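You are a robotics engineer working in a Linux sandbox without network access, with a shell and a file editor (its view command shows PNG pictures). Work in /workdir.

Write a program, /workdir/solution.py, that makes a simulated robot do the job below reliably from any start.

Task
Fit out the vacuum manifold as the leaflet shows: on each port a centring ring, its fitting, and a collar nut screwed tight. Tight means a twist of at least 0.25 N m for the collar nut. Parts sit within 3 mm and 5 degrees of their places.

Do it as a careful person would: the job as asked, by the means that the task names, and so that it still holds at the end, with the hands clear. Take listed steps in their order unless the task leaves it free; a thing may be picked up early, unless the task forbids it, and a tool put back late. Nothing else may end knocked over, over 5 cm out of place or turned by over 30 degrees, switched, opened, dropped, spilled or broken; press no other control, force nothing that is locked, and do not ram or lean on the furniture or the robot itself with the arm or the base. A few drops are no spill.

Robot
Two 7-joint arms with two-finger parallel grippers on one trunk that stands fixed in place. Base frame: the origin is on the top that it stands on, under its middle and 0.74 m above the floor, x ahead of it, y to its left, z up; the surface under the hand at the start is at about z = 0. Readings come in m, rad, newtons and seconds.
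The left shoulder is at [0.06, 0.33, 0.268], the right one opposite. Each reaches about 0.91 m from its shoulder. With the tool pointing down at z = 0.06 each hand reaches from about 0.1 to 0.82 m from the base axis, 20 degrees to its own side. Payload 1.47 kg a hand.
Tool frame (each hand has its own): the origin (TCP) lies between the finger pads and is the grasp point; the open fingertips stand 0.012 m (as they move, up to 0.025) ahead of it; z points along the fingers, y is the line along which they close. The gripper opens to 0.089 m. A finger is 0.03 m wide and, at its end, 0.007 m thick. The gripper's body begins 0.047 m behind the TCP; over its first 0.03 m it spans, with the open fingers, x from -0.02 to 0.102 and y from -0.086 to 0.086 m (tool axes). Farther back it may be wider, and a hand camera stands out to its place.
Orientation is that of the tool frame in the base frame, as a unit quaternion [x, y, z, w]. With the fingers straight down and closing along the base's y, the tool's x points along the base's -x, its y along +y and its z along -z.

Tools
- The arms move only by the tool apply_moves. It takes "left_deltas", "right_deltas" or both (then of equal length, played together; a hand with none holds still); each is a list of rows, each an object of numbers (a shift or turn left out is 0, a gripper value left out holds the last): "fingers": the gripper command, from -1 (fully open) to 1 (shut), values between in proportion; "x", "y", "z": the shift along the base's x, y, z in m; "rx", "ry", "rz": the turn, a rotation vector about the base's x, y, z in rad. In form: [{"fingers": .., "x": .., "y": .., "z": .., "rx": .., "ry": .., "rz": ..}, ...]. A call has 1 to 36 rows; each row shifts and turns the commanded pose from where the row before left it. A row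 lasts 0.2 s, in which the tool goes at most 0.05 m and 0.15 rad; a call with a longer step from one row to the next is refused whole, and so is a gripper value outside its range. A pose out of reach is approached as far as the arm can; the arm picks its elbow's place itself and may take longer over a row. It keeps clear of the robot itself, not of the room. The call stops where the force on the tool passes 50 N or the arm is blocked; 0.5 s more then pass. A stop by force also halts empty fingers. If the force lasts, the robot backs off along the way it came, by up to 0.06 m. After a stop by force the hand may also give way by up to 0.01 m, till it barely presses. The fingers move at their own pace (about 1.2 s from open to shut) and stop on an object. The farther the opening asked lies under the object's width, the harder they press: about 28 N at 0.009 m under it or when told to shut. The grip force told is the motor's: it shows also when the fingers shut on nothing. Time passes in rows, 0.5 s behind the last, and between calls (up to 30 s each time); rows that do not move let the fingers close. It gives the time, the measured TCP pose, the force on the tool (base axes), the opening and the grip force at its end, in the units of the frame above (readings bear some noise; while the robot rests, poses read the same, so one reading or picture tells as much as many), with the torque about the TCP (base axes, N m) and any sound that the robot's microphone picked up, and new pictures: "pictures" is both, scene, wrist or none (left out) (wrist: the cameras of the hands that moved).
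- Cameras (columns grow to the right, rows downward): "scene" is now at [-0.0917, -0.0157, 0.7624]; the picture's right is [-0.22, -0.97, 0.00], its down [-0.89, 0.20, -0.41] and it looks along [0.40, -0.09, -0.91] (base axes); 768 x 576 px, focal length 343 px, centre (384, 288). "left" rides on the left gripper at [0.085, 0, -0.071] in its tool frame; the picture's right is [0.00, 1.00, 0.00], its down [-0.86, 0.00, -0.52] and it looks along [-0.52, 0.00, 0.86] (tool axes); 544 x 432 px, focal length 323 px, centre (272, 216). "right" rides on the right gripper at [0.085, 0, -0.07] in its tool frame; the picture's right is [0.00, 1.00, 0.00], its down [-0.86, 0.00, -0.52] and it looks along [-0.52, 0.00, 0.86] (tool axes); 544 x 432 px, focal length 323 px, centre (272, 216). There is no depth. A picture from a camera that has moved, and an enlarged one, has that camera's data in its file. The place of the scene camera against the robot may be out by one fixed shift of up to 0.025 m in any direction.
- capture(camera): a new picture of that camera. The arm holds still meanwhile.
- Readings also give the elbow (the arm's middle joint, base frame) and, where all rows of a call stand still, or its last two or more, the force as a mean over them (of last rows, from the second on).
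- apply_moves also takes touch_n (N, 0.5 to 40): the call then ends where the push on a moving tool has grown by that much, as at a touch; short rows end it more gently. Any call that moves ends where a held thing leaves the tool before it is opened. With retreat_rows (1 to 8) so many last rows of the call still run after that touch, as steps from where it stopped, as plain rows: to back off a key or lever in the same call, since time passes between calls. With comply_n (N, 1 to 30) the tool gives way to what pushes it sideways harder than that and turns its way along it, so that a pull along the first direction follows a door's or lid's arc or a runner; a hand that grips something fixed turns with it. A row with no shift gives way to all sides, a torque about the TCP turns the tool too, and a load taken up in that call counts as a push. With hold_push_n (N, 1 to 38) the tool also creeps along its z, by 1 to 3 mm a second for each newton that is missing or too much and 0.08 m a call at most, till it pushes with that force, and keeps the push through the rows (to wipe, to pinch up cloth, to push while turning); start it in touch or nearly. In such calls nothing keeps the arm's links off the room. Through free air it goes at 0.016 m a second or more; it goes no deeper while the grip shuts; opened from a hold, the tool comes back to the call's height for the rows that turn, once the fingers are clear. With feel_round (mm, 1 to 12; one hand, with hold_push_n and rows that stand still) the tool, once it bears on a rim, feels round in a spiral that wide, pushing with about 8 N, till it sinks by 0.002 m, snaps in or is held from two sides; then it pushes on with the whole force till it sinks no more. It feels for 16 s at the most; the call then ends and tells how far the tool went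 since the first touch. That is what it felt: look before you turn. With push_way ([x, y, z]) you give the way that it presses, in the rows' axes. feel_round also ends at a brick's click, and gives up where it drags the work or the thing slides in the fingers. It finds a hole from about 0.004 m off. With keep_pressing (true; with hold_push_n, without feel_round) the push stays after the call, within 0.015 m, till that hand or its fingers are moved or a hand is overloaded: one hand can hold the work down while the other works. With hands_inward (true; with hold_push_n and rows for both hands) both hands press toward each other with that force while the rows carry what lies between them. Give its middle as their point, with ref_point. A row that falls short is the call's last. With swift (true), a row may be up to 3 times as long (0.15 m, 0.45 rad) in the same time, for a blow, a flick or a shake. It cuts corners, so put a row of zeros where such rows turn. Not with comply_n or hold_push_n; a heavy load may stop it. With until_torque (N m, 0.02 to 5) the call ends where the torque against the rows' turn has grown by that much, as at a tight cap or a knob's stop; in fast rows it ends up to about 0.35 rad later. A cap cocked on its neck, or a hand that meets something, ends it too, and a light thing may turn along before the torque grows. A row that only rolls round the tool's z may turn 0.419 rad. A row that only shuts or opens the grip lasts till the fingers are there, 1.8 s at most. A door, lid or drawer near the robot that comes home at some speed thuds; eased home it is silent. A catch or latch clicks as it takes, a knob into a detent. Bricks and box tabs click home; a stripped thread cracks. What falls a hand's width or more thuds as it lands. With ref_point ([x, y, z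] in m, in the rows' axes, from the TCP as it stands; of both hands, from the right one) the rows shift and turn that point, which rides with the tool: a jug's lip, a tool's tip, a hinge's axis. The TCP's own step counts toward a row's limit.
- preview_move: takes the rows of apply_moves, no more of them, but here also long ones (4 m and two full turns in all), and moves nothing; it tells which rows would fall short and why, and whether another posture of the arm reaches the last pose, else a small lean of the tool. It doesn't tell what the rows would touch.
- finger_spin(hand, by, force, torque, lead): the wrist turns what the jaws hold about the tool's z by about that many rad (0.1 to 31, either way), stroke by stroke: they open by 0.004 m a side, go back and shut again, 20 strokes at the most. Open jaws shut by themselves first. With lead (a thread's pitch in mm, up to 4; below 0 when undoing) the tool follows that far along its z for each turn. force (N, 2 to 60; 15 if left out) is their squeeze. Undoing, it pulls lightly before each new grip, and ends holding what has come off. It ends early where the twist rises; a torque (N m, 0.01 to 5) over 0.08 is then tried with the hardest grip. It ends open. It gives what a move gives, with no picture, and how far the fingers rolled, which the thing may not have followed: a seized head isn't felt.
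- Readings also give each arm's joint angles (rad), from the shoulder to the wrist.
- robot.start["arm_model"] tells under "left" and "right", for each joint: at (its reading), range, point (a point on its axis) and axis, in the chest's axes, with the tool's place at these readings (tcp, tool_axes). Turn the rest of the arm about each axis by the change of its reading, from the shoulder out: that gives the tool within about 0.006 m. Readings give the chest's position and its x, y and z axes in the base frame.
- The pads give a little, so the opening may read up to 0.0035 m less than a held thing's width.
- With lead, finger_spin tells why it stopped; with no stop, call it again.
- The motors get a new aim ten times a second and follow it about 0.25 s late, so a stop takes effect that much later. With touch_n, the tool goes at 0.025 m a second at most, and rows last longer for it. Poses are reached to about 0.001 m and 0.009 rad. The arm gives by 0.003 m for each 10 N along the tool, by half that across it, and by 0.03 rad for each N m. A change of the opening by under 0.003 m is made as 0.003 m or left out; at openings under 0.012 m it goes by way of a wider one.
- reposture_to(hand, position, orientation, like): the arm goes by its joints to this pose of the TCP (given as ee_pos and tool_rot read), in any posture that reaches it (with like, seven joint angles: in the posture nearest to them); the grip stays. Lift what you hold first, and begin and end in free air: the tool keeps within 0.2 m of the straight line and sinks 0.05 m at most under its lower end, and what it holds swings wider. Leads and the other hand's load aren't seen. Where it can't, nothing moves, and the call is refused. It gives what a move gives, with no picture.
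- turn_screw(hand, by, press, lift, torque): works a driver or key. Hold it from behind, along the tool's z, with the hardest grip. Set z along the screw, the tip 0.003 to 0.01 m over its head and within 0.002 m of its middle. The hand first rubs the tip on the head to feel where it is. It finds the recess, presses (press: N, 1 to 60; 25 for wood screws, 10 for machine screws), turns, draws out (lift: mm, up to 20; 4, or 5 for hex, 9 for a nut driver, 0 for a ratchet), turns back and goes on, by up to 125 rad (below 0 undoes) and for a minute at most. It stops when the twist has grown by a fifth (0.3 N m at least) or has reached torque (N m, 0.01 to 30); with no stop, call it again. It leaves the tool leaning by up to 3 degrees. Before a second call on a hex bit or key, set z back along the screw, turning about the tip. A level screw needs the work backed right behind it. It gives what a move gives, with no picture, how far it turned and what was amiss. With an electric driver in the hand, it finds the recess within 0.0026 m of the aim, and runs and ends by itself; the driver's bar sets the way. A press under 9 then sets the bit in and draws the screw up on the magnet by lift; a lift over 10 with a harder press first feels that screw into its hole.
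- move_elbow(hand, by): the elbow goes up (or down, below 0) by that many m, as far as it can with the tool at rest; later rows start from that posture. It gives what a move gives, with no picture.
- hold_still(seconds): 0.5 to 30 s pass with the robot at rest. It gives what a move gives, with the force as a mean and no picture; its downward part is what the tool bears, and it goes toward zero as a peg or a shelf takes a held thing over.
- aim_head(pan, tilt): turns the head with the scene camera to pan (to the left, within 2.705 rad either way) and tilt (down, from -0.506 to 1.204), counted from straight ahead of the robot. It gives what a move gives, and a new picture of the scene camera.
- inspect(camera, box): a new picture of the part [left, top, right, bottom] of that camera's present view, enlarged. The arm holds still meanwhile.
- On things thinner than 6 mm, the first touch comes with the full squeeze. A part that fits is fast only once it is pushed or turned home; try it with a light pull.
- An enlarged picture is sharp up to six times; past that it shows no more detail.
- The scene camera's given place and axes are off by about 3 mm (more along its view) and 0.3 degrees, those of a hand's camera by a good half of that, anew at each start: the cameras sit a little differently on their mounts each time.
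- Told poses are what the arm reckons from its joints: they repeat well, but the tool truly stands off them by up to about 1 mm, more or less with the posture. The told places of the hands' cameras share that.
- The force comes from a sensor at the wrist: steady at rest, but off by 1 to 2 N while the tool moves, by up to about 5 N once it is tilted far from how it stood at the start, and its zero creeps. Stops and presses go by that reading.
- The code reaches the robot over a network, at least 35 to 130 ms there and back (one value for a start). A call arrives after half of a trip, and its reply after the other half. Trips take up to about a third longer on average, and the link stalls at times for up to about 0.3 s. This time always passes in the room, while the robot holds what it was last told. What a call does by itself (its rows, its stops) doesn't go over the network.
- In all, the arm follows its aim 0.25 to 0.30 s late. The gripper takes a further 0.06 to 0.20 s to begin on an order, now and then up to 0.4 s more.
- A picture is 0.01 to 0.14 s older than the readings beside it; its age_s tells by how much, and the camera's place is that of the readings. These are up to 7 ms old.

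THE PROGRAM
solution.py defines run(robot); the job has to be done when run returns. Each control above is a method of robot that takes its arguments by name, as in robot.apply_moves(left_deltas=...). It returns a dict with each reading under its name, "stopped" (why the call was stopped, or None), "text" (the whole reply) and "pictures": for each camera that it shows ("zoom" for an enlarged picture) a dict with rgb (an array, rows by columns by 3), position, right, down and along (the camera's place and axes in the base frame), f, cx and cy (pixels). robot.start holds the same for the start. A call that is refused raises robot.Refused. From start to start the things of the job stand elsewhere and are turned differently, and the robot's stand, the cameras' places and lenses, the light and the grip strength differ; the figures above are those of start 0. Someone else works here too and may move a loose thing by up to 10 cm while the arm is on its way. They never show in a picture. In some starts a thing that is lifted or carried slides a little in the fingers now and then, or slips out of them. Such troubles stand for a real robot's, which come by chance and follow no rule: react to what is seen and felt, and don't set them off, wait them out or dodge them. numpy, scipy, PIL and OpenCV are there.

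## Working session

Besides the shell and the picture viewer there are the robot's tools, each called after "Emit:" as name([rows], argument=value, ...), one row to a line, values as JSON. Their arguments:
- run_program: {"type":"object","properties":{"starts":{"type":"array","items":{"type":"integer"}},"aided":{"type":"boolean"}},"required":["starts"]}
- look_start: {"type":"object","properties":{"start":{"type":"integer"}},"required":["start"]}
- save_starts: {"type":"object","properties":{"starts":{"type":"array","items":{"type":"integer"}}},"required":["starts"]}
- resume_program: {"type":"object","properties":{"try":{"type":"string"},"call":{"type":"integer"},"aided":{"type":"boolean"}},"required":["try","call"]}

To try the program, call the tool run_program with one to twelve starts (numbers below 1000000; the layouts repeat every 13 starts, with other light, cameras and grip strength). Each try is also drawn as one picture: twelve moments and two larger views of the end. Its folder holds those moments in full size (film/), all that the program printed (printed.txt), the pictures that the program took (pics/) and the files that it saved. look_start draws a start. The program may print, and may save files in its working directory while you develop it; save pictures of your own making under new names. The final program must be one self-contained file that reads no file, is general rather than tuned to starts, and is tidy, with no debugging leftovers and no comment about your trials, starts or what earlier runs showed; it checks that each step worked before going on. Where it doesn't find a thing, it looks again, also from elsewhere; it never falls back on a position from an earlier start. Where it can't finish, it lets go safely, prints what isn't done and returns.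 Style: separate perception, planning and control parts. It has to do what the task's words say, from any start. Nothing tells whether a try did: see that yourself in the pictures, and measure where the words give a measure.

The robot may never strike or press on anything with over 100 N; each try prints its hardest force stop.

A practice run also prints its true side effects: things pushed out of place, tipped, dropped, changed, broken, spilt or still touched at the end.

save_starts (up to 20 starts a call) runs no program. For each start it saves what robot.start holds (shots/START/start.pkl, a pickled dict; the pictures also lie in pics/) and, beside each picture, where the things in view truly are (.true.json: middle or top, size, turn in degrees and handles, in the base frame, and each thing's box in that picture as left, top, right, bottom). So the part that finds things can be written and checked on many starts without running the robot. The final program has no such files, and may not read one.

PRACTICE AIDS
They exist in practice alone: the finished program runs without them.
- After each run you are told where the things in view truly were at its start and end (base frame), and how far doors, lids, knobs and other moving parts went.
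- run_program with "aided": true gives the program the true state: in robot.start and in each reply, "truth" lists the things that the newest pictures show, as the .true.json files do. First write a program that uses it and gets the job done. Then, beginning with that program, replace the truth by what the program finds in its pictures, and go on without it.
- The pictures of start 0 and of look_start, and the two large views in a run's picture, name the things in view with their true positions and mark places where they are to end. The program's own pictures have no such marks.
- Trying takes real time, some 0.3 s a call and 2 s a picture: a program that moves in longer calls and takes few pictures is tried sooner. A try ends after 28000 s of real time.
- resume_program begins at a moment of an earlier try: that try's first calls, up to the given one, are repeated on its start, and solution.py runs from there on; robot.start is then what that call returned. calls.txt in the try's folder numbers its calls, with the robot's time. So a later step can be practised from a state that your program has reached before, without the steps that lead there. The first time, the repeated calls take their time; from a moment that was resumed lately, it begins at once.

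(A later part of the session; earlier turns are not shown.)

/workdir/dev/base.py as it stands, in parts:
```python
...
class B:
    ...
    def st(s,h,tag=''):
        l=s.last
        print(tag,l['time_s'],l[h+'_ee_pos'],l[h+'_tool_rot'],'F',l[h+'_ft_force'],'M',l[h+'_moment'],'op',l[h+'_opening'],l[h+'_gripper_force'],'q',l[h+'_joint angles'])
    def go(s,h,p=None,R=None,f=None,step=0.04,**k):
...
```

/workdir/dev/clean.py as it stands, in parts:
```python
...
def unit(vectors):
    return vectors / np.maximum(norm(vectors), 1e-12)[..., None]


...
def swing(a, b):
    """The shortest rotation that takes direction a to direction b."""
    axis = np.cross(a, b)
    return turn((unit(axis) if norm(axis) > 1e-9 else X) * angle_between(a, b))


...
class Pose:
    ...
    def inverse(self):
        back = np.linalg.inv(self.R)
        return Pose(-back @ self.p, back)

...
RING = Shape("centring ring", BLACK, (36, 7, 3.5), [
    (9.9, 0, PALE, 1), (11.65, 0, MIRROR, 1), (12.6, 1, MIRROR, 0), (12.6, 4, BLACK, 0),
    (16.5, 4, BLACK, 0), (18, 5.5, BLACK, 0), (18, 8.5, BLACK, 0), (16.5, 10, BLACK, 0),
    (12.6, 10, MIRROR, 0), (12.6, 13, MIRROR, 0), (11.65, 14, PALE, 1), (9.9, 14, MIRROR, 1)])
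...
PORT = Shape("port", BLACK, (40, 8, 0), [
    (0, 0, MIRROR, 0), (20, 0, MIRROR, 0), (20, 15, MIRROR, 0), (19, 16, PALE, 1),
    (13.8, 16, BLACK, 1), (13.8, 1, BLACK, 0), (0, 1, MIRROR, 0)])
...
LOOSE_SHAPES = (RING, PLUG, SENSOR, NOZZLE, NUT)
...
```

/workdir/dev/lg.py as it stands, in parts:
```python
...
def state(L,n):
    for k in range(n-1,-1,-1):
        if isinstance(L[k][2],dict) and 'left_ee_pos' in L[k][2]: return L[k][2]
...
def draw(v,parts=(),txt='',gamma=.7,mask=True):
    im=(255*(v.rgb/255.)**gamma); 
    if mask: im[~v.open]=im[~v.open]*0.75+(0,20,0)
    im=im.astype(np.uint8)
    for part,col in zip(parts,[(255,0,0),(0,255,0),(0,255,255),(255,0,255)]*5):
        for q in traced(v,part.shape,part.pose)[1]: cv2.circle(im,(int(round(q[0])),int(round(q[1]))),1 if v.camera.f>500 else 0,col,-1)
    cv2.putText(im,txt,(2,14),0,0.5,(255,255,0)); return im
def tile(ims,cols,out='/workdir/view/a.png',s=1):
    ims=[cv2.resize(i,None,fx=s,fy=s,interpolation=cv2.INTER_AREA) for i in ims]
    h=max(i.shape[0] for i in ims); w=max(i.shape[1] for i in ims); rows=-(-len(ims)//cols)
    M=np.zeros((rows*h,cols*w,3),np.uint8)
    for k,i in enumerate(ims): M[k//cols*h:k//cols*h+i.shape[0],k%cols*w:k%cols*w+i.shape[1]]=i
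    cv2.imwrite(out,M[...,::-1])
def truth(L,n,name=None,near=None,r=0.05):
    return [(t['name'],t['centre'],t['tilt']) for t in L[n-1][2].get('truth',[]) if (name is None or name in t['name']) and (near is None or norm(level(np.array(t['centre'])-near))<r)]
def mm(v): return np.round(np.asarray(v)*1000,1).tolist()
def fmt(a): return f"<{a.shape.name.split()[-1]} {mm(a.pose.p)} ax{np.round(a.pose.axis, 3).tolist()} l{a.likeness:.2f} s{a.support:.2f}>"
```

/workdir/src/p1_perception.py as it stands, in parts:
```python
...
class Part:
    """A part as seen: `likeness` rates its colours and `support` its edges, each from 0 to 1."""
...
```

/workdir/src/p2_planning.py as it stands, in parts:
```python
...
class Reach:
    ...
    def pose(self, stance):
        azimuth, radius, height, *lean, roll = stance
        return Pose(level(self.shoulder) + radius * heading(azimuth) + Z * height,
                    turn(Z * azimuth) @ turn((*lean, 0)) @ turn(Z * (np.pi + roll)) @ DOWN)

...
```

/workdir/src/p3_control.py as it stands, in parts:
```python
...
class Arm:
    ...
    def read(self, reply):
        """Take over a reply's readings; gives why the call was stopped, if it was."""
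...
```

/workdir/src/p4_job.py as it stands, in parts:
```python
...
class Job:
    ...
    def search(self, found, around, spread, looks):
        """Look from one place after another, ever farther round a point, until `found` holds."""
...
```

Emit:
run_program(starts=[0,1,2,3], aided=true)

```text
start 0: the program ran to its end; ended at 152 s after 109 calls; force stops 0; side effects: none; picture: runs/010_start0/film.png
truly, at the start (base frame, m): centring ring middle [0.143, -0.063, 0.007], turned -12.0 degrees; vent plug middle [0.516, 0.184, 0.024], turned 163.0 degrees; centring ring middle [0.189, 0.172, 0.007], turned 82.0 degrees; vacuum sensor middle [0.384, -0.065, 0.026], turned -140.0 degrees; centring ring middle [0.261, 0.108, 0.007], turned 3.0 degrees; hose nozzle middle [0.129, 0.017, 0.024], turned -1.0 degrees; collar nut middle [0.322, -0.283, 0.013], turned -104.0 degrees; collar nut middle [0.155, -0.183, 0.013], turned 109.0 degrees; collar nut middle [0.374, -0.162, 0.013], turned 107.0 degrees; leaflet middle [0.558, -0.095, 0.133], turned -90.0 degrees; stirrer gland middle [0.262, -0.469, 0.077], turned -90.0 degrees; stem thermometer middle [0.2, -0.469, 0.049], turned -90.0 degrees; scrap tray middle [0.29, 0.287, 0.018], turned -90.0 degrees; paddle stirrer middle [0.475, -0.565, 0.09], turned -90.0 degrees; hand nut middle [0.26, 0.426, 0.084], turned -90.0 degrees; gland cap middle [0.3, -0.58, 0.007], turned -90.0 degrees
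truly, at the end (base frame, m): centring ring middle [0.26, -0.018, 0.079], turned 9.0 degrees; vent plug middle [0.516, 0.184, 0.024], turned 163.0 degrees; centring ring middle [0.261, -0.199, 0.081], turned 42.0 degrees; vacuum sensor middle [0.384, -0.065, 0.026], turned -140.0 degrees; centring ring middle [0.26, -0.108, 0.079], turned -16.0 degrees; hose nozzle middle [0.129, 0.017, 0.024], turned -1.0 degrees; collar nut middle [0.322, -0.283, 0.013], turned -104.0 degrees; collar nut middle [0.155, -0.183, 0.013], turned 109.0 degrees; collar nut middle [0.374, -0.162, 0.013], turned 107.0 degrees; hand nut middle [0.26, 0.518, 0.084], turned -90.0 degrees; stirrer gland middle [0.262, -0.469, 0.077], turned -90.0 degrees; stem thermometer middle [0.2, -0.469, 0.049], turned -90.0 degrees; pump cover middle [0.26, 0.472, 0.077], turned -90.0 degrees; hand nut middle [0.26, 0.426, 0.084], turned -90.0 degrees; bearing plate middle [0.26, 0.472, 0.061], turned -90.0 degrees; thermometer pocket middle [0.138, -0.469, 0.05], turned -90.0 degrees
8, 0.1, -0.0, 0.0, -1.65] c0.00> 
[104 #82]    find_held <pose [260.2, -106.9, 153.1]> <ring [-0.5, 0.0, 27.5] ax[0.002, 0.0, -1.0] l1.00 s1.00> 0.0324 -> <ring [-0.7, 0.5, 27.5] ax[0.002, -0.0, -1.0] l1.00 s0.91> 
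[104 #82]    line_up 1 <port [260.3, -106.9, 60.0] ax[0.0, 0.0, 1.0] l1.00 s1.00> -> <port [260.8, -107.0, 60.0] ax[0.0, 0.0, 1.0] l0.97 s0.95> 
[109 #84]    lower_onto <port [260.8, -107.0, 60.0] ax[0.0, 0.0, 1.0] l0.97 s0.95> -> True tcp[260.6, -107.7, 101.2] F[0.1, 0.8, 0.9] op0.0324 sq3.2 held<ring [261.0, -106.9, 73.7] ax[-0.001, -0.005, 1.0] l1.00 s1.00>
[111 #87]    match_freely <ring [260.1, -107.2, 72.0] ax[0.0, 0.0, 1.0] l0.97 s0.99> -> <ring [259.5, -107.4, 73.1] ax[-0.002, 0.0, 1.0] l0.97 s0.99> 
[111 #87] > fit ring 2 1
[111 #87] > pick_up [<ring [188.9, 173.1, 0.0] ax[0.0, 0.0, 1.0] l0.87 s0.97>] [left,right]
[128 #92]    approach 0.0500 -> <goal right [188.9, 173.1, 27.6] st[1.32, 0.52, 0.03, 0.0, 0.0, -1.49] c0.31> 
[128 #93]    look  -> . -ring
[128 #93]    confirm <ring [190.8, 171.9, 0.0] ax[0.0, 0.0, 1.0] l0.87 s0.97> -> None 
[132 #96]    confirm <ring [190.8, 171.9, 0.0] ax[0.0, 0.0, 1.0] l0.87 s0.97> -> None 
[134 #97]    grip right <ring [190.8, 171.6, 0.0] ax[0.0, 0.0, 1.0] l0.87 s0.97> -> True tcp[190.7, 171.9, 27.7] F[0.4, -0.3, 0.3] op0.0328 sq2.0 held<ring [190.9, 171.9, 0.0] ax[-0.0, -0.002, 1.0] l1.00 s1.00>
[136 #98] > put_on 2
[140 #101]    approach 0.0500 -> <goal right [260.5, -196.8, 99.7] st[0.59, 0.24, 0.1, -0.0, -0.0, -1.46] c0.00> 
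[140 #102]    find_held <pose [260.9, -197.1, 153.4]> <ring [0.1, 0.0, 27.7] ax[0.002, 0.0, -1.0] l1.00 s1.00> 0.0328 -> <ring [-3.6, 0.0, 31.6] ax[-0.015, -0.0, -1.0] l1.00 s0.99> 
[140 #102]    line_up 2 <port [260.6, -196.9, 60.0] ax[0.0, 0.0, 1.0] l1.00 s1.00> -> <port [260.5, -198.1, 60.0] ax[0.0, 0.0, 1.0] l0.82 s0.93> 
[145 #104]    lower_onto <port [260.5, -198.1, 60.0] ax[0.0, 0.0, 1.0] l0.82 s0.93> -> True tcp[262.9, -201.1, 103.1] F[-0.3, 0.8, 1.0] op0.0328 sq2.2 held<ring [260.4, -197.8, 71.5] ax[-0.004, -0.004, 1.0] l1.00 s1.00>
[147 #107]    match_freely <ring [261.0, -198.8, 72.0] ax[0.0, 0.0, 1.0] l0.76 s0.60> -> <ring [263.4, -201.7, 76.0] ax[-0.066, 0.081, 0.994] l0.76 s0.89> 
Stopped: it does not sit in its place.
[147 #107] > finish 
Not done: the vent plug on VENT, the collar nut on VENT, the vacuum sensor on GAUGE, the collar nut on GAUGE, the centring ring on HOSE, the hose nozzle on HOSE, the collar nut on HOSE.
sim 152.4 real 124 cpu 9 calls 109 pics 32

start 1: the program ran to its end; ended at 132 s after 98 calls; force stops 0; side effects: none; picture: runs/010_start1/film.png
truly, at the start (base frame, m): centring ring middle [0.262, -0.199, 0.007], turned 146.0 degrees; vent plug middle [0.18, -0.326, 0.024], turned -93.0 degrees; centring ring middle [0.129, -0.119, 0.007], turned 113.0 degrees; vacuum sensor middle [0.435, -0.096, 0.026], turned 166.0 degrees; centring ring middle [0.367, -0.276, 0.007], turned -28.0 degrees; hose nozzle middle [0.136, -0.487, 0.024], turned 136.0 degrees; collar nut middle [0.363, -0.515, 0.013], turned -55.0 degrees; collar nut middle [0.118, -0.588, 0.013], turned 42.0 degrees; collar nut middle [0.391, -0.367, 0.013], turned 76.0 degrees; stem thermometer middle [0.2, -0.769, 0.049], turned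 -90.0 degrees; stirrer gland middle [0.262, -0.769, 0.077], turned -90.0 degrees; thermometer pocket middle [0.138, -0.769, 0.05], turned -90.0 degrees; head plate middle [0.152, -0.895, 0.022], turned 90.0 degrees; scrap tray middle [0.29, -0.013, 0.018], turned -90.0 degrees; leaflet middle [0.539, 0.172, 0.133], turned -90.0 degrees; gland cap middle [0.3, -0.88, 0.007], turned -90.0 degrees
truly, at the end (base frame, m): centring ring middle [0.26, -0.41, 0.082], turned 85.0 degrees; vent plug middle [0.18, -0.326, 0.024], turned -93.0 degrees; centring ring middle [0.129, -0.119, 0.007], turned 113.0 degrees; vacuum sensor middle [0.435, -0.096, 0.026], turned 166.0 degrees; centring ring middle [0.261, -0.32, 0.082], turned -38.0 degrees; hose nozzle middle [0.136, -0.487, 0.024], turned 136.0 degrees; collar nut middle [0.363, -0.515, 0.013], turned -55.0 degrees; collar nut middle [0.118, -0.588, 0.013], turned 42.0 degrees; collar nut middle [0.391, -0.367, 0.013], turned 76.0 degrees; stirrer gland middle [0.262, -0.769, 0.077], turned -90.0 degrees; hand nut middle [0.26, 0.218, 0.084], turned -90.0 degrees
 <ring [1.0, 0.0, 28.1] ax[0.002, -0.0, -1.0] l1.00 s1.00> 0.0328 -> <ring [-2.4, 0.0, 32.0] ax[-0.009, 0.0, -1.0] l1.00 s0.98> 
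[97 #72]    line_up 0 <port [260.2, -317.7, 60.0] ax[0.0, 0.0, 1.0] l1.00 s1.00> -> <port [260.2, -318.0, 60.0] ax[0.0, 0.0, 1.0] l0.93 s0.94> 
[105 #77]    lower_onto <port [260.2, -318.0, 60.0] ax[0.0, 0.0, 1.0] l0.93 s0.94> -> True tcp[261.6, -320.1, 103.6] F[-0.3, 1.1, 0.9] op0.0328 sq2.9 held<ring [260.3, -317.6, 71.6] ax[-0.003, -0.005, 1.0] l1.00 s1.00>
[108 #80]    match_freely <ring [260.7, -318.9, 72.0] ax[0.0, 0.0, 1.0] l0.85 s0.71> -> <ring [261.4, -319.9, 73.5] ax[-0.037, 0.058, 0.998] l0.85 s0.72> 
[108 #80] > fit ring 1 2
[108 #80] > pick_up [<ring [262.3, -199.7, 0.0] ax[0.0, 0.0, 1.0] l0.96 s0.94>,<ring [129.8, -124.4, 0.0] ax[0.0, 0.0, 1.0] l0.91 s0.97>] [right]
[110 #82]    approach 0.0500 -> <goal right [262.3, -199.7, 27.6] st[0.57, 0.24, 0.03, 0.0, 0.0, -1.45] c0.04> 
[110 #83]    look  -> . -ring
[110 #83]    confirm <ring [261.9, -198.9, 0.0] ax[0.0, 0.0, 1.0] l0.96 s0.94> -> None 
[115 #86]    confirm <ring [261.9, -198.9, 0.0] ax[0.0, 0.0, 1.0] l0.96 s0.94> -> None 
[116 #87]    grip right <ring [261.9, -199.2, -0.0] ax[0.0, 0.0, 1.0] l0.96 s0.94> -> True tcp[261.7, -198.5, 28.2] F[0.2, 0.8, 0.4] op0.0328 sq3.5 held<ring [262.2, -199.0, 0.0] ax[-0.001, -0.001, 1.0] l1.00 s1.00>
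[118 #88] > put_on 1
[121 #90]    approach 0.0500 -> <goal right [260.5, -407.0, 100.2] st[-0.37, 0.21, 0.1, -0.0, -0.0, -1.55] c0.00> 
[121 #91]    find_held <pose [260.6, -407.2, 153.6]> <ring [0.6, 0.0, 28.2] ax[0.004, -0.0, -1.0] l1.00 s1.00> 0.0328 -> <ring [-3.1, 0.3, 31.5] ax[-0.01, -0.001, -1.0] l1.00 s0.97> 
[121 #91]    line_up 1 <port [260.3, -407.7, 60.0] ax[0.0, 0.0, 1.0] l1.00 s1.00> -> <port [260.3, -407.6, 60.0] ax[0.0, 0.0, 1.0] l0.96 s0.90> 
[126 #93]    lower_onto <port [260.3, -407.6, 60.0] ax[0.0, 0.0, 1.0] l0.96 s0.90> -> True tcp[260.0, -410.6, 103.6] F[0.3, 0.9, 1.1] op0.0328 sq2.6 held<ring [260.9, -407.4, 72.1] ax[0.0, 0.004, 1.0] l1.00 s1.00>
[128 #96]    match_freely <ring [260.3, -408.7, 72.0] ax[0.0, 0.0, 1.0] l0.89 s0.73> -> <ring [259.9, -410.4, 73.6] ax[0.013, 0.082, 0.997] l0.89 s0.81> 
Stopped: it does not sit in its place.
[128 #96] > finish 
Not done: the vent plug on VENT, the collar nut on VENT, the centring ring on GAUGE, the vacuum sensor on GAUGE, the collar nut on GAUGE, the centring ring on HOSE, the hose nozzle on HOSE, the collar nut on HOSE.
sim 131.6 real 110 cpu 12 calls 98 pics 32

start 2: the program ran to its end; ended at 621 s after 327 calls; force stops 0; side effects: none; picture: runs/010_start2/film.png
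truly, at the start (base frame, m): centring ring middle [0.159, -0.016, 0.007], turned 81.0 degrees; vent plug middle [0.358, -0.2, 0.024], turned -53.0 degrees; centring ring middle [0.388, -0.073, 0.007], turned 118.0 degrees; vacuum sensor middle [0.378, 0.12, 0.026], turned 99.0 degrees; centring ring middle [0.22, 0.058, 0.007], turned 129.0 degrees; hose nozzle middle [0.299, 0.087, 0.024], turned -24.0 degrees; collar nut middle [0.333, -0.286, 0.013], turned -121.0 degrees; collar nut middle [0.397, -0.404, 0.013], turned -168.0 degrees; collar nut middle [0.146, -0.154, 0.013], turned 77.0 degrees; leaflet middle [0.572, -0.138, 0.133], turned -97.0 degrees; paddle stirrer middle [0.475, -0.615, 0.09], turned -90.0 degrees; scrap tray middle [0.29, 0.237, 0.018], turned -90.0 degrees
truly, at the end (base frame, m): vent plug middle [0.261, -0.068, 0.106], turned -54.0 degrees; vacuum sensor middle [0.26, -0.158, 0.108], turned 69.0 degrees; hose nozzle middle [0.261, -0.249, 0.106], turned -54.0 degrees; collar nut middle [0.26, -0.248, 0.08], turned -101.0 degrees; collar nut middle [0.26, -0.158, 0.08], turned -134.0 degrees; collar nut middle [0.26, -0.068, 0.08], turned 100.0 degrees; stirrer gland middle [0.262, -0.519, 0.077], turned -90.0 degrees; stem thermometer middle [0.2, -0.519, 0.049], turned -90.0 degrees; hand nut middle [0.26, 0.468, 0.084], turned -90.0 degrees; thermometer pocket middle [0.138, -0.519, 0.05], turned -90.0 degrees; pump cover middle [0.26, 0.422, 0.077], turned -90.0 degrees; bearing plate middle [0.26, 0.422, 0.061], turned -90.0 degrees; hand nut middle [0.26, 0.376, 0.084], turned -90.0 degrees; gland cap middle [0.3, -0.63, 0.007], turned -90.0 degrees; head plate middle [0.152, -0.645, 0.022], turned 90.0 degrees; paddle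 stirrer middle [0.475, -0.615, 0.09], turned -90.0 degrees
] ax[0.003, 0.002, 1.0] l1.00 s1.00>
[405 #293] > tighten 
[476 #297]      fingers rolled: 17.628
[476 #297]      strokes: 7
[476 #297]    spin right 25.0000 0.4500 -> False tcp[259.8, -158.1, 99.1] F[-0.3, 0.1, 0.3] op0.0744 sq0.0
[503 #298]    STOP finger_spin the twist at the wrist rose to the torque asked for
[503 #298]      fingers rolled: 1.449
[503 #298]      strokes: 3
[503 #298]    spin right 25.0000 0.4500 -> True tcp[259.9, -158.0, 98.7] F[-0.3, 0.0, 0.4] op0.0751 sq0.1
[505 #300]    match_freely <nut [259.9, -158.3, 67.0] ax[0.0, 0.0, 1.0] l0.64 s0.91> -> <nut [259.8, -157.8, 66.4] ax[0.003, -0.008, 1.0] l0.64 s0.66> 
[505 #300] > fit nut 2 1
[505 #300] > pick_up [<nut [333.2, -285.5, 0.0] ax[0.0, 0.0, 1.0] l0.65 s0.86>] [left,right]
[512 #303]    approach 0.0640 -> <goal right [333.2, -285.5, 29.6] st[0.16, 0.28, 0.03, 0.0, 0.0, 0.01] c0.05> 
[512 #304]    look  -> . -nut
[512 #304]    confirm <nut [333.3, -285.6, -0.0] ax[0.0, 0.0, 1.0] l0.65 s0.86> -> None 
[516 #307]    confirm <nut [333.3, -285.6, -0.0] ax[0.0, 0.0, 1.0] l0.65 s0.86> -> None 
[518 #308]    grip right <nut [333.1, -285.7, -0.0] ax[0.0, 0.0, 1.0] l0.65 s0.86> -> True tcp[333.3, -285.8, 30.0] F[0.1, 0.5, 0.1] op0.0499 sq27.5 held<nut [333.1, -285.9, 0.0] ax[-0.0, 0.001, 1.0] l1.00 s1.00>
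[520 #309] > put_on 2
[524 #312]    approach 0.0640 -> <goal right [259.9, -247.4, 97.0] st[0.39, 0.22, 0.1, 0.0, -0.01, 0.48] c0.00> 
[524 #313]    find_held <pose [260.3, -247.6, 210.6]> <nut [-0.4, 0.0, 30.0] ax[0.006, -0.0, -1.0] l1.00 s1.00> 0.0499 -> <nut [-0.2, -0.2, 30.0] ax[0.006, -0.0, -1.0] l1.00 s0.84> 
[524 #313]    line_up 2 <nozzle [259.8, -247.6, 82.0] ax[0.0, 0.0, 1.0] l1.00 s1.00> -> <nozzle [260.7, -248.6, 82.0] ax[0.0, 0.0, 1.0] l0.93 s0.81> 
[533 #319]    lower_onto <nozzle [260.7, -248.6, 82.0] ax[0.0, 0.0, 1.0] l0.93 s0.81> -> True tcp[259.9, -248.0, 103.2] F[1.0, 1.0, -2.8] op0.0496 sq27.5 held<nut [259.7, -247.8, 73.2] ax[-0.001, -0.004, 1.0] l1.00 s1.00>
[533 #319] > tighten 
[614 #322]    STOP finger_spin the twist at the wrist rose to the torque asked for
[614 #322]      fingers rolled: 18.675
[614 #322]      strokes: 8
[614 #322]    spin right 25.0000 0.4500 -> True tcp[259.7, -248.9, 96.6] F[-0.2, 0.3, 0.0] op0.0748 sq0.1
[616 #324]    match_freely <nut [259.8, -248.4, 67.0] ax[0.0, 0.0, 1.0] l0.81 s0.95> -> <nut [259.9, -248.0, 66.3] ax[0.002, -0.006, 1.0] l0.81 s0.79> 
[616 #324] > finish 
The manifold is fitted out.
sim 621.3 real 600 cpu 17 calls 327 pics 71

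start 3: the program ran to its end; ended at 110 s after 84 calls; force stops 0; side effects: none; picture: runs/010_start3/film.png
truly, at the start (base frame, m): centring ring middle [0.372, -0.077, 0.007], turned 23.0 degrees; vent plug middle [0.172, -0.062, 0.024], turned -84.0 degrees; centring ring middle [0.451, 0.202, 0.007], turned 164.0 degrees; vacuum sensor middle [0.135, 0.168, 0.026], turned -121.0 degrees; centring ring middle [0.156, -0.164, 0.007], turned 140.0 degrees; hose nozzle middle [0.226, 0.068, 0.024], turned -5.0 degrees; collar nut middle [0.337, 0.097, 0.013], turned 81.0 degrees; collar nut middle [0.36, -0.25, 0.013], turned 128.0 degrees; collar nut middle [0.377, -0.165, 0.013], turned -161.0 degrees; leaflet middle [0.588, -0.131, 0.133], turned -87.0 degrees; scrap tray middle [0.29, 0.287, 0.018], turned -90.0 degrees; stirrer gland middle [0.262, -0.469, 0.077], turned -90.0 degrees; stem thermometer middle [0.2, -0.469, 0.049], turned -90.0 degrees; hand nut middle [0.26, 0.426, 0.084], turned -90.0 degrees; paddle stirrer middle [0.475, -0.565, 0.09], turned -90.0 degrees
truly, at the end (base frame, m): centring ring middle [0.26, -0.018, 0.079], turned 12.0 degrees; vent plug middle [0.172, -0.062, 0.024], turned -84.0 degrees; centring ring middle [0.451, 0.202, 0.007], turned 164.0 degrees; vacuum sensor middle [0.135, 0.168, 0.026], turned -121.0 degrees; centring ring middle [0.259, -0.108, 0.081], turned 160.0 degrees; hose nozzle middle [0.226, 0.068, 0.024], turned -5.0 degrees; collar nut middle [0.337, 0.097, 0.013], turned 81.0 degrees; collar nut middle [0.36, -0.25, 0.013], turned 128.0 degrees; collar nut middle [0.377, -0.165, 0.013], turned -161.0 degrees; hand nut middle [0.26, 0.518, 0.084], turned -90.0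 degrees; stirrer gland middle [0.262, -0.469, 0.077], turned -90.0 degrees; stem thermometer middle [0.2, -0.469, 0.049], turned -90.0 degrees; pump cover middle [0.26, 0.472, 0.077], turned -90.0 degrees; hand nut middle [0.26, 0.426, 0.084], turned -90.0 degrees; bearing plate middle [0.26, 0.472, 0.061], turned -90.0 degrees; wear plate middle [0.26, 0.472, 0.052], turned -90.0 degrees
ld <pose [259.7, -17.2, 153.6]> <ring [-0.2, 0.0, 27.1] ax[0.0, 0.0, -1.0] l1.00 s1.00> 0.0324 -> <ring [0.2, 0.7, 27.1] ax[0.0, -0.0, -1.0] l1.00 s0.68> 
[75 #60]    line_up 0 <port [259.7, -17.6, 60.0] ax[0.0, 0.0, 1.0] l1.00 s1.00> -> <port [260.1, -17.4, 60.0] ax[0.0, 0.0, 1.0] l0.99 s0.96> 
[79 #62]    lower_onto <port [260.1, -17.4, 60.0] ax[0.0, 0.0, 1.0] l0.99 s0.96> -> True tcp[260.4, -18.4, 100.8] F[0.2, -0.2, 0.3] op0.0324 sq2.2 held<ring [260.1, -17.8, 73.7] ax[0.002, 0.004, 1.0] l1.00 s1.00>
[82 #65]    match_freely <ring [260.6, -17.8, 72.0] ax[0.0, 0.0, 1.0] l0.97 s0.99> -> <ring [260.4, -17.8, 72.2] ax[0.004, 0.002, 1.0] l0.97 s0.99> 
[82 #65] > fit ring 1 2
[82 #65] > pick_up [<ring [452.7, 206.3, 0.0] ax[0.0, 0.0, 1.0] l0.86 s0.98>,<ring [154.5, -163.4, 0.0] ax[0.0, 0.0, 1.0] l1.00 s0.96>] [left,right]
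[84 #67]    approach 0.0500 -> <goal left [154.5, -163.4, 27.6] st[-1.38, 0.5, 0.03, 0.0, 0.0, -2.11] c0.05> 
[84 #68]    look  -> . -ring
[84 #68]    confirm <ring [156.1, -163.6, -0.0] ax[0.0, 0.0, 1.0] l1.00 s0.96> -> None 
[89 #71]    confirm <ring [156.1, -163.6, -0.0] ax[0.0, 0.0, 1.0] l1.00 s0.96> -> None 
[91 #72]    grip left <ring [156.4, -163.7, -0.0] ax[0.0, 0.0, 1.0] l1.00 s0.96> -> True tcp[155.8, -163.5, 27.8] F[0.3, -0.3, 0.4] op0.0324 sq2.4 held<ring [156.4, -163.8, 0.0] ax[0.001, 0.003, 1.0] l1.00 s1.00>
[92 #73] > put_on 1
[96 #76]    approach 0.0500 -> <goal left [259.3, -107.6, 99.8] st[-1.14, 0.48, 0.1, 0.0, -0.0, -2.0] c0.00> 
[96 #77]    find_held <pose [260.1, -107.7, 153.9]> <ring [-0.6, 0.0, 27.8] ax[-0.003, -0.0, -1.0] l1.00 s1.00> 0.0324 -> <ring [-2.8, 0.8, 29.9] ax[-0.022, -0.0, -1.0] l1.00 s0.98> 
[96 #77]    line_up 1 <port [259.9, -107.6, 60.0] ax[0.0, 0.0, 1.0] l1.00 s1.00> -> <port [260.0, -107.4, 60.0] ax[0.0, 0.0, 1.0] l0.98 s0.93> 
[100 #79]    lower_onto <port [260.0, -107.4, 60.0] ax[0.0, 0.0, 1.0] l0.98 s0.93> -> True tcp[257.5, -108.4, 101.4] F[1.2, -0.1, 0.6] op0.0324 sq2.8 held<ring [260.9, -107.7, 71.6] ax[0.0, 0.002, 1.0] l1.00 s1.00>
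[103 #82]    match_freely <ring [260.0, -107.7, 72.0] ax[0.0, 0.0, 1.0] l0.87 s0.76> -> <ring [257.9, -108.0, 74.2] ax[0.123, 0.032, 0.992] l0.87 s0.99> 
Stopped: it does not sit in its place.
[103 #82] > finish 
Not done: the vent plug on VENT, the collar nut on VENT, the centring ring on GAUGE, the vacuum sensor on GAUGE, the collar nut on GAUGE, the centring ring on HOSE, the hose nozzle on HOSE, the collar nut on HOSE.
sim 110.2 real 94 cpu 9 calls 84 pics 28
```

```bash
cd /workdir && cat >> dev/lg.py <<'EOF'
import re
def load(run,start=None):
    d=glob.glob(f'/workdir/runs/{int(run):03d}_start{"*" if start is None else start}')[0]
    st,L=pickle.load(open(d+'/log.pkl','rb')); txt=open(d+'/printed.txt').read(); CORR.clear(); side=None
    for l in txt.splitlines():
        if '> study_ports' in l: side=l.split()[-1]
        if ' calibrate ' in l: CORR[side]=[float(x) for x in re.findall(r'-?\d+\.\d+',l.split('->')[1])][:6]
    return st,L,txt
CORR={}
_gv=getview
def getview(L,n): return _gv(L,n,CORR.get(L[n-1][1]['camera']))
def lines(txt,key): return [(int(re.search(r'#(\d+)',l).group(1)),l) for l in txt.splitlines() if key in l and '#' in l]
SH={s.name.split()[-1]:s for s in (*LOOSE_SHAPES,PORT)}
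def parts_in(l): return [Part(SH[m[0]],Pose(np.array(eval(m[1]))/1000,swing(Z,unit(np.array(eval(m[2])))))) for m in re.findall(r'<(\w+) (\[[^\]]*\]) ax(\[[^\]]*\])',l)]
EOF
cat > /tmp/a.py <<'EOF'
exec(open('/workdir/dev/lg.py').read())
ims=[]
for s in range(4):
    st,L,txt=load(10,s); print(s,CORR)
    for n,l in lines(txt,'find_held'):
        a,b=parts_in(l); v,tool,op=getview(L,n)
        T=[]
        for k in range(n,n-4,-1): T=T or truth(L,k,a.shape.name,tool.p,0.02)
        print(s,n,op,state(L,n)[L[n-1][1]['camera']+'_gripper_force'],fmt(a)[:25],fmt(b),[mm(tool.inverse()@np.array(t[1])+a.shape.middle) for t in T])
        if a.shape is RING: ims.append(draw(v,[Part(RING,tool@a.pose)],f'{s} {n} {mm(b.pose.p)}',.5)[190:,130:410]); cv2.putText(ims[-1],f'{s} {n} {mm(b.pose.p)}',(2,14),0,.5,(255,255,0))
print(L[n-1][2].keys())
tile(ims,5,s=1.2)
EOF
python3 /tmp/a.py
```

```text
0 {'right': [0.0, -0.0, 0.6, -0.7, -0.6, -0.3], 'left': [-0.0, -1.0, 1.9, 1.6, 0.3, 0.2]}
0 63 0.0324 2.4 <ring [-0.5, 0.0, 28.1] a <ring [-1.0, 0.5, 28.1] ax[0.0, -0.0, -1.0] l1.00 s1.00> [[0.6, -0.2, 27.9]]
0 82 0.0324 2.1 <ring [-0.5, 0.0, 27.5] a <ring [-0.7, 0.5, 27.5] ax[0.002, -0.0, -1.0] l1.00 s1.00> [[1.2, 0.2, 28.1]]
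0 102 0.0328 1.4 <ring [0.1, 0.0, 27.7] ax <ring [-3.6, 0.0, 31.6] ax[-0.015, -0.0, -1.0] l1.00 s1.00> [[-1.4, 0.1, 27.4]]
1 {'right': [-1.0, 1.1, -0.7, -2.0, -1.3, -0.4]}
1 72 0.0328 2.6 <ring [1.0, 0.0, 28.1] ax <ring [-2.4, 0.0, 32.0] ax[-0.009, 0.0, -1.0] l1.00 s1.00> [[0.4, -0.3, 27.7]]
1 91 0.0328 2.5 <ring [0.6, 0.0, 28.2] ax <ring [-3.1, 0.3, 31.5] ax[-0.01, -0.001, -1.0] l1.00 s1.00> [[-0.0, 0.7, 27.6]]
2 {'right': [1.4, -0.4, 1.1, -1.0, 0.3, -0.3], 'left': [-0.2, 0.5, 1.8, -0.5, 1.8, 1.1]}
2 73 0.0319 2.5 <ring [-0.4, 0.0, 27.8] a <ring [0.5, 0.7, 27.8] ax[0.004, 0.0, -1.0] l1.00 s1.00> [[0.0, -0.1, 28.2]]
2 89 0.0319 2.3 <ring [-0.6, 0.0, 27.6] a <ring [-0.6, 0.5, 27.6] ax[0.003, -0.0, -1.0] l1.00 s1.00> [[-0.7, -0.3, 27.6]]
2 106 0.0324 3.6 <ring [-0.5, 0.0, 27.9] a <ring [0.3, 0.7, 27.9] ax[-0.001, -0.0, -1.0] l1.00 s1.00> [[-0.6, -0.3, 28.3]]
2 124 0.0256 28.1 <plug [-0.2, 0.0, 47.1] a <plug [0.2, 0.5, 45.3] ax[0.044, -0.0, -0.999] l1.00 s1.00> [[-0.9, 0.1, 47.2]]
2 128 0.0256 27.4 <plug [0.2, 0.5, 45.3] ax <plug [0.0, 0.7, 45.3] ax[0.044, -0.0, -0.999] l1.00 s1.00> [[-0.3, -0.0, 47.0]]
2 147 0.0268 28.6 <sensor [0.3, 0.0, 47.1]  <sensor [0.2, 0.8, 47.1] ax[0.006, -0.0, -1.0] l1.00 s1.00> [[-0.5, 0.2, 47.3]]
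2 163 0.0161 27.9 <nozzle [0.3, 0.0, 45.6]  <nozzle [0.3, 0.4, 45.6] ax[-0.002, 0.0, -1.0] l1.00 s1.00> [[-0.5, -0.1, 46.0]]
2 262 0.0499 28.0 <nut [0.2, 0.0, 29.9] ax[ <nut [-0.1, 0.5, 29.9] ax[-0.003, 0.0, -1.0] l1.00 s1.00> [[1.1, -0.3, 29.8]]
2 289 0.0499 27.0 <nut [-0.4, 0.0, 29.4] ax <nut [-0.4, -0.2, 29.4] ax[-0.003, -0.0, -1.0] l1.00 s1.00> [[-0.5, 0.3, 28.9]]
2 313 0.0499 27.4 <nut [-0.4, 0.0, 30.0] ax <nut [-0.2, -0.2, 30.0] ax[0.006, -0.0, -1.0] l1.00 s1.00> [[0.1, -0.6, 29.6]]
3 {'right': [0.3, -0.5, 1.2, -0.7, 0.3, 0.1], 'left': [-1.6, -0.3, -0.4, 0.2, -0.4, 0.3]}
3 60 0.0324 2.3 <ring [-0.2, 0.0, 27.1] a <ring [0.2, 0.7, 27.1] ax[0.0, -0.0, -1.0] l1.00 s1.00> [[-0.3, 0.3, 27.6]]
3 77 0.0324 3.1 <ring [-0.6, 0.0, 27.8] a <ring [-2.8, 0.8, 29.9] ax[-0.022, -0.0, -1.0] l1.00 s1.00> [[-0.8, 0.6, 27.9]]
dict_keys(['stopped', 'text', '1.99 times; it has an f, cx and cy of its own', 'truth', 'pictures'])
```

View /workdir/view/a.png

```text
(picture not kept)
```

View /workdir/runs/010_start2/film.png

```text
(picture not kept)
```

```bash
cd /workdir && grep -v "look  -> . $" runs/010_start2/printed.txt | grep -v "confirm\|approach 0.089" | sed -n 30,100p | cut -c1-230 | uniq -c -w 60
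```

```text
      1 [114 #86] > put_on 1
      1 [117 #88]    approach 0.0500 -> <goal left [259.1, -157.8, 99.6] st[-1.18, 0.53, 0.1, -0.0, 0.0, -1.61] c0.00> 
      1 [117 #89]    find_held <pose [259.2, -158.0, 153.6]> <ring [-0.6, 0.0, 27.6] ax[0.002, 0.0, -1.0] l1.00 s1.00> 0.0319 -> <ring [-0.6, 0.5, 27.6] ax[0.003, -0.0, -1.0] l1.00 s0.81> 
      1 [117 #89]    line_up 1 <port [259.6, -157.6, 60.0] ax[0.0, 0.0, 1.0] l1.00 s1.00> -> <port [259.5, -157.7, 60.0] ax[0.0, 0.0, 1.0] l0.97 s0.96> 
      1 [122 #92]    lower_onto <port [259.5, -157.7, 60.0] ax[0.0, 0.0, 1.0] l0.97 s0.96> -> True tcp[259.0, -158.0, 100.7] F[0.0, -0.4, 0.4] op0.0324 sq2.1 held<ring [259.3, -157.4, 73.1] ax[-0.001, 0.001, 1.0] l1.00 s1.00>
      1 [125 #95]    match_freely <ring [259.0, -157.7, 72.0] ax[0.0, 0.0, 1.0] l0.96 s1.00> -> <ring [259.0, -157.7, 72.0] ax[-0.003, -0.0, 1.0] l0.96 s1.00> 
      1 [125 #95] > fit ring 2 1
      1 [125 #95] > pick_up [<ring [157.4, -15.8, 0.0] ax[0.0, 0.0, 1.0] l0.98 s0.96>] [left,right]
      1 [128 #97]    approach 0.0500 -> <goal left [157.4, -15.8, 27.6] st[-1.3, 0.36, 0.03, 0.0, 0.0, -1.32] c0.05> 
      1 [128 #98]    look  -> . -ring
      1 [134 #102]    grip left <ring [158.7, -15.2, 0.0] ax[0.0, 0.0, 1.0] l0.98 s0.96> -> True tcp[158.4, -15.6, 27.9] F[0.1, 0.0, 1.0] op0.0324 sq3.4 held<ring [158.8, -15.3, -0.0] ax[0.001, -0.002, 1.0] l1.00 s1.00>
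      1 [135 #103] > put_on 2
      1 [138 #105]    approach 0.0500 -> <goal left [259.3, -247.8, 99.9] st[-1.24, 0.61, 0.1, 0.0, 0.0, -1.38] c0.00> 
      1 [138 #106]    find_held <pose [259.4, -248.1, 153.3]> <ring [-0.5, 0.0, 27.9] ax[-0.001, 0.0, -1.0] l1.00 s1.00> 0.0324 -> <ring [0.3, 0.7, 27.9] ax[-0.001, -0.0, -1.0] l1.00 s0.64> 
      1 [138 #106]    line_up 2 <port [259.8, -247.6, 60.0] ax[0.0, 0.0, 1.0] l1.00 s1.00> -> <port [259.4, -247.8, 60.0] ax[0.0, 0.0, 1.0] l0.97 s0.96> 
      1 [144 #109]    lower_onto <port [259.4, -247.8, 60.0] ax[0.0, 0.0, 1.0] l0.97 s0.96> -> True tcp[260.6, -248.4, 100.7] F[-0.1, -0.1, 2.0] op0.0324 sq2.6 held<ring [260.0, -248.0, 72.8] ax[0.0, 0.0, 1.0] l1.00 s1.00>
      1 [146 #112]    match_freely <ring [260.1, -247.8, 72.0] ax[0.0, 0.0, 1.0] l0.90 s0.99> -> <ring [260.0, -247.9, 72.2] ax[-0.004, 0.0, 1.0] l0.90 s1.00> 
      1 [146 #112] > fit plug 0 1
      1 [146 #112] > pick_up [<plug [356.8, -199.0, -0.0] ax[0.0, 0.0, 1.0] l0.80 s0.84>] [left,right]
      1 [150 #115]    approach 0.0380 -> <goal left [356.8, -199.0, 46.9] st[-1.06, 0.61, 0.05, 0.0, 0.0, -1.38] c0.03> 
      1 [150 #116]    look  -> . -ring
      1 [156 #120]    grip left <plug [357.2, -199.2, 0.0] ax[0.0, 0.0, 1.0] l0.80 s0.84> -> True tcp[357.2, -199.7, 47.1] F[0.0, -0.1, 0.2] op0.0256 sq28.0 held<plug [357.4, -199.5, 0.0] ax[-0.0, 0.001, 1.0] l1.00 s1.00>
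      1 [157 #121] > put_on 0
      1 [160 #123]    approach 0.0380 -> <goal left [259.2, -67.8, 129.1] st[-1.11, 0.44, 0.13, 0.0, 0.0, -1.34] c0.00> 
      1 [160 #124]    find_held <pose [259.3, -67.7, 182.7]> <plug [-0.2, 0.0, 47.1] ax[-0.002, 0.0, -1.0] l1.00 s1.00> 0.0256 -> <plug [0.2, 0.5, 45.3] ax[0.044, -0.0, -0.999] l1.00 s0.87> 
      1 [160 #124]    line_up 0 <ring [259.4, -67.6, 72.0] ax[0.0, 0.0, 1.0] l1.00 s1.00> -> <ring [259.5, -68.0, 72.0] ax[0.0, 0.0, 1.0] l0.85 s0.91> 
      1 [164 #126]    lower_onto <ring [259.5, -68.0, 72.0] ax[0.0, 0.0, 1.0] l0.85 s0.91> -> False tcp[261.8, -67.1, 129.8] F[-0.3, -0.1, -1.3] op0.0256 sq28.2 held<plug [259.7, -68.4, 84.5] ax[0.001, 0.005, 1.0] l1.00 s1.00>
      1 [165 #128]    find_held <pose [258.8, -67.2, 183.5]> <plug [0.2, 0.5, 45.3] ax[0.044, -0.0, -0.999] l1.00 s0.87> 0.0256 -> <plug [0.0, 0.7, 45.3] ax[0.044, -0.0, -0.999] l1.00 s0.76> 
      1 [165 #128]    line_up 0 <ring [259.4, -67.6, 72.0] ax[0.0, 0.0, 1.0] l1.00 s1.00> -> <ring [260.1, -67.3, 72.0] ax[0.0, 0.0, 1.0] l0.69 s0.90> 
      1 [172 #133]    lower_onto <ring [260.1, -67.3, 72.0] ax[0.0, 0.0, 1.0] l0.69 s0.90> -> True tcp[261.6, -66.7, 129.5] F[-0.4, -0.3, -0.5] op0.0256 sq27.9 held<plug [259.8, -67.5, 84.2] ax[-0.004, -0.0, 1.0] l1.00 s1.00>
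      1 [174 #136]    match_freely <plug [260.1, -67.4, 82.0] ax[0.0, 0.0, 1.0] l0.54 s0.89> -> <plug [259.3, -68.1, 85.2] ax[-0.017, -0.017, 1.0] l0.54 s0.86> 
      1 [174 #136] > fit sensor 1 1
      1 [174 #136] > pick_up [<sensor [379.1, 120.8, -0.0] ax[0.0, 0.0, 1.0] l0.81 s0.93>] [left,right]
      1 [177 #138]    approach 0.0410 -> <goal left [379.1, 120.8, 46.7] st[-0.58, 0.38, 0.05, 0.0, 0.0, -1.34] c0.05> 
      1 [177 #139]    look  -> . -plug
      1 [183 #143]    grip left <sensor [376.8, 119.6, -0.0] ax[0.0, 0.0, 1.0] l0.81 s0.93> -> True tcp[376.9, 120.2, 47.1] F[0.1, -0.3, 0.0] op0.0268 sq27.8 held<sensor [376.9, 119.6, 0.0] ax[-0.005, 0.002, 1.0] l1.00 s1.00>
      1 [184 #144] > put_on 1
      1 [188 #146]    approach 0.0410 -> <goal left [260.0, -157.2, 129.1] st[-1.18, 0.53, 0.13, -0.01, -0.0, -1.26] c0.00> 
      1 [188 #147]    find_held <pose [259.9, -157.3, 183.1]> <sensor [0.3, 0.0, 47.1] ax[0.006, -0.0, -1.0] l1.00 s1.00> 0.0268 -> <sensor [0.2, 0.8, 47.1] ax[0.006, -0.0, -1.0] l1.00 s0.88> 
      1 [188 #147]    line_up 1 <ring [259.6, -157.6, 72.0] ax[0.0, 0.0, 1.0] l1.00 s1.00> -> <ring [259.1, -157.6, 72.0] ax[0.0, 0.0, 1.0] l0.85 s0.88> 
      1 [192 #149]    lower_onto <ring [259.1, -157.6, 72.0] ax[0.0, 0.0, 1.0] l0.85 s0.88> -> True tcp[260.1, -157.9, 129.1] F[-0.1, -0.1, 0.6] op0.0268 sq28.1 held<sensor [259.2, -157.8, 82.0] ax[0.001, 0.002, 1.0] l1.00 s1.00>
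      1 [195 #152]    match_freely <sensor [259.3, -158.0, 82.0] ax[0.0, 0.0, 1.0] l0.80 s0.94> -> <sensor [259.5, -157.8, 81.8] ax[-0.007, -0.003, 1.0] l0.80 s0.97> 
      1 [195 #152] > fit nozzle 2 1
      1 [195 #152] > pick_up [<nozzle [298.5, 87.3, -0.0] ax[0.0, 0.0, 1.0] l0.94 s0.77>] [left,right]
      1 [198 #154]    approach 0.0300 -> <goal left [298.5, 87.3, 45.0] st[-0.79, 0.34, 0.04, 0.0, 0.0, -1.3] c0.06> 
      1 [198 #155]    look  -> . -sensor
      1 [203 #159]    grip left <nozzle [298.4, 87.5, 0.0] ax[0.0, 0.0, 1.0] l0.94 s0.77> -> True tcp[299.2, 87.3, 45.6] F[-0.1, -0.2, -0.1] op0.0161 sq28.0 held<nozzle [299.1, 87.1, 0.0] ax[-0.001, 0.001, 1.0] l1.00 s1.00>
      1 [205 #160] > put_on 2
      1 [209 #162]    approach 0.0300 -> <goal left [259.9, -247.5, 127.6] st[-1.24, 0.61, 0.13, 0.0, 0.0, -1.38] c0.00> 
      1 [209 #163]    find_held <pose [259.6, -247.2, 181.8]> <nozzle [0.3, 0.0, 45.6] ax[-0.002, -0.0, -1.0] l1.00 s1.00> 0.0161 -> <nozzle [0.3, 0.4, 45.6] ax[-0.002, 0.0, -1.0] l1.00 s0.87> 
      1 [209 #163]    line_up 2 <ring [259.8, -247.6, 72.0] ax[0.0, 0.0, 1.0] l1.00 s1.00> -> <ring [259.9, -248.1, 72.0] ax[0.0, 0.0, 1.0] l0.89 s0.90> 
      1 [213 #165]    lower_onto <ring [259.9, -248.1, 72.0] ax[0.0, 0.0, 1.0] l0.89 s0.90> -> True tcp[260.3, -248.9, 127.4] F[0.0, -0.2, 0.2] op0.0161 sq28.0 held<nozzle [259.7, -248.6, 81.8] ax[0.004, -0.002, 1.0] l1.00 s1.00>
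      1 [216 #168]    match_freely <nozzle [259.9, -248.4, 82.0] ax[0.0, 0.0, 1.0] l0.96 s0.80> -> <nozzle [259.9, -248.5, 82.0] ax[0.002, 0.002, 1.0] l0.96 s0.80> 
      1 [216 #168] > fit nut 0 3
      1 [216 #168] > pick_up [<nut [397.1, -405.5, 0.0] ax[0.0, 0.0, 1.0] l0.95 s0.86>,<nut [144.5, -155.2, 0.0] ax[0.0, 0.0, 1.0] l0.93 s0.86>,<nut [333.2, -285.5, 0.0] ax[0.0, 0.0, 1.0] l0.65 s0.86>] [left,right]
      1       PREVIEW left hand would fall short: row 2, 3, 4, 5, 6, 7, 8 (row 2: the arm would meet the other arm; short by 0.013 m and 0.0 rad; another posture of the arm reaches the last pose)
      2       PREVIEW left hand would fall short: row 3, 4, 5, 6, 7, 8 (row 3: the arm would meet the other arm; short by 0.064 m and 0.105 rad; another posture of the arm reaches the last pose)
      1 [220 #173]    approach 0.0640 -> <goal left [144.5, -155.2, 29.6] st[-1.4, 0.49, 0.03, 0.0, 0.0, 0.35] c0.05> 
      1 [220 #174]    look  -> . -nozzle
      1 [227 #178]    grip left <nut [145.4, -154.0, -0.0] ax[0.0, 0.0, 1.0] l0.93 s0.86> -> True tcp[145.1, -153.5, 29.8] F[0.4, 0.0, 0.1] op0.0499 sq27.9 held<nut [145.4, -154.0, 0.0] ax[-0.002, -0.001, 1.0] l1.00 s1.00>
      1 [229 #179] > put_on 0
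      3       PREVIEW left hand would fall short: row 1 (row 1: the arm would meet the other arm; short by 0.014 m and 0.0 rad; another posture of the arm reaches the last pose)
      1       PREVIEW left hand would fall short: row 1, 2 (row 1: the arm would meet the other arm; short by 0.014 m and 0.0 rad; another posture of the arm reaches the last pose)
      1       PREVIEW left hand would fall short: row 1 (row 1: the arm would meet the other arm; short by 0.014 m and 0.0 rad; another posture of the arm reaches the last pose)
      1       PREVIEW left hand would fall short: row 1, 2, 3, 4, 5, 6, 7, 8, 9, 10 (row 1: the arm would meet the other arm; short by 0.014 m and 0.0 rad; another posture of the arm reaches the last pose)
      3       PREVIEW left hand would fall short: row 1 (row 1: the arm would meet the other arm; short by 0.014 m and 0.0 rad; another posture of the arm reaches the last pose)
```

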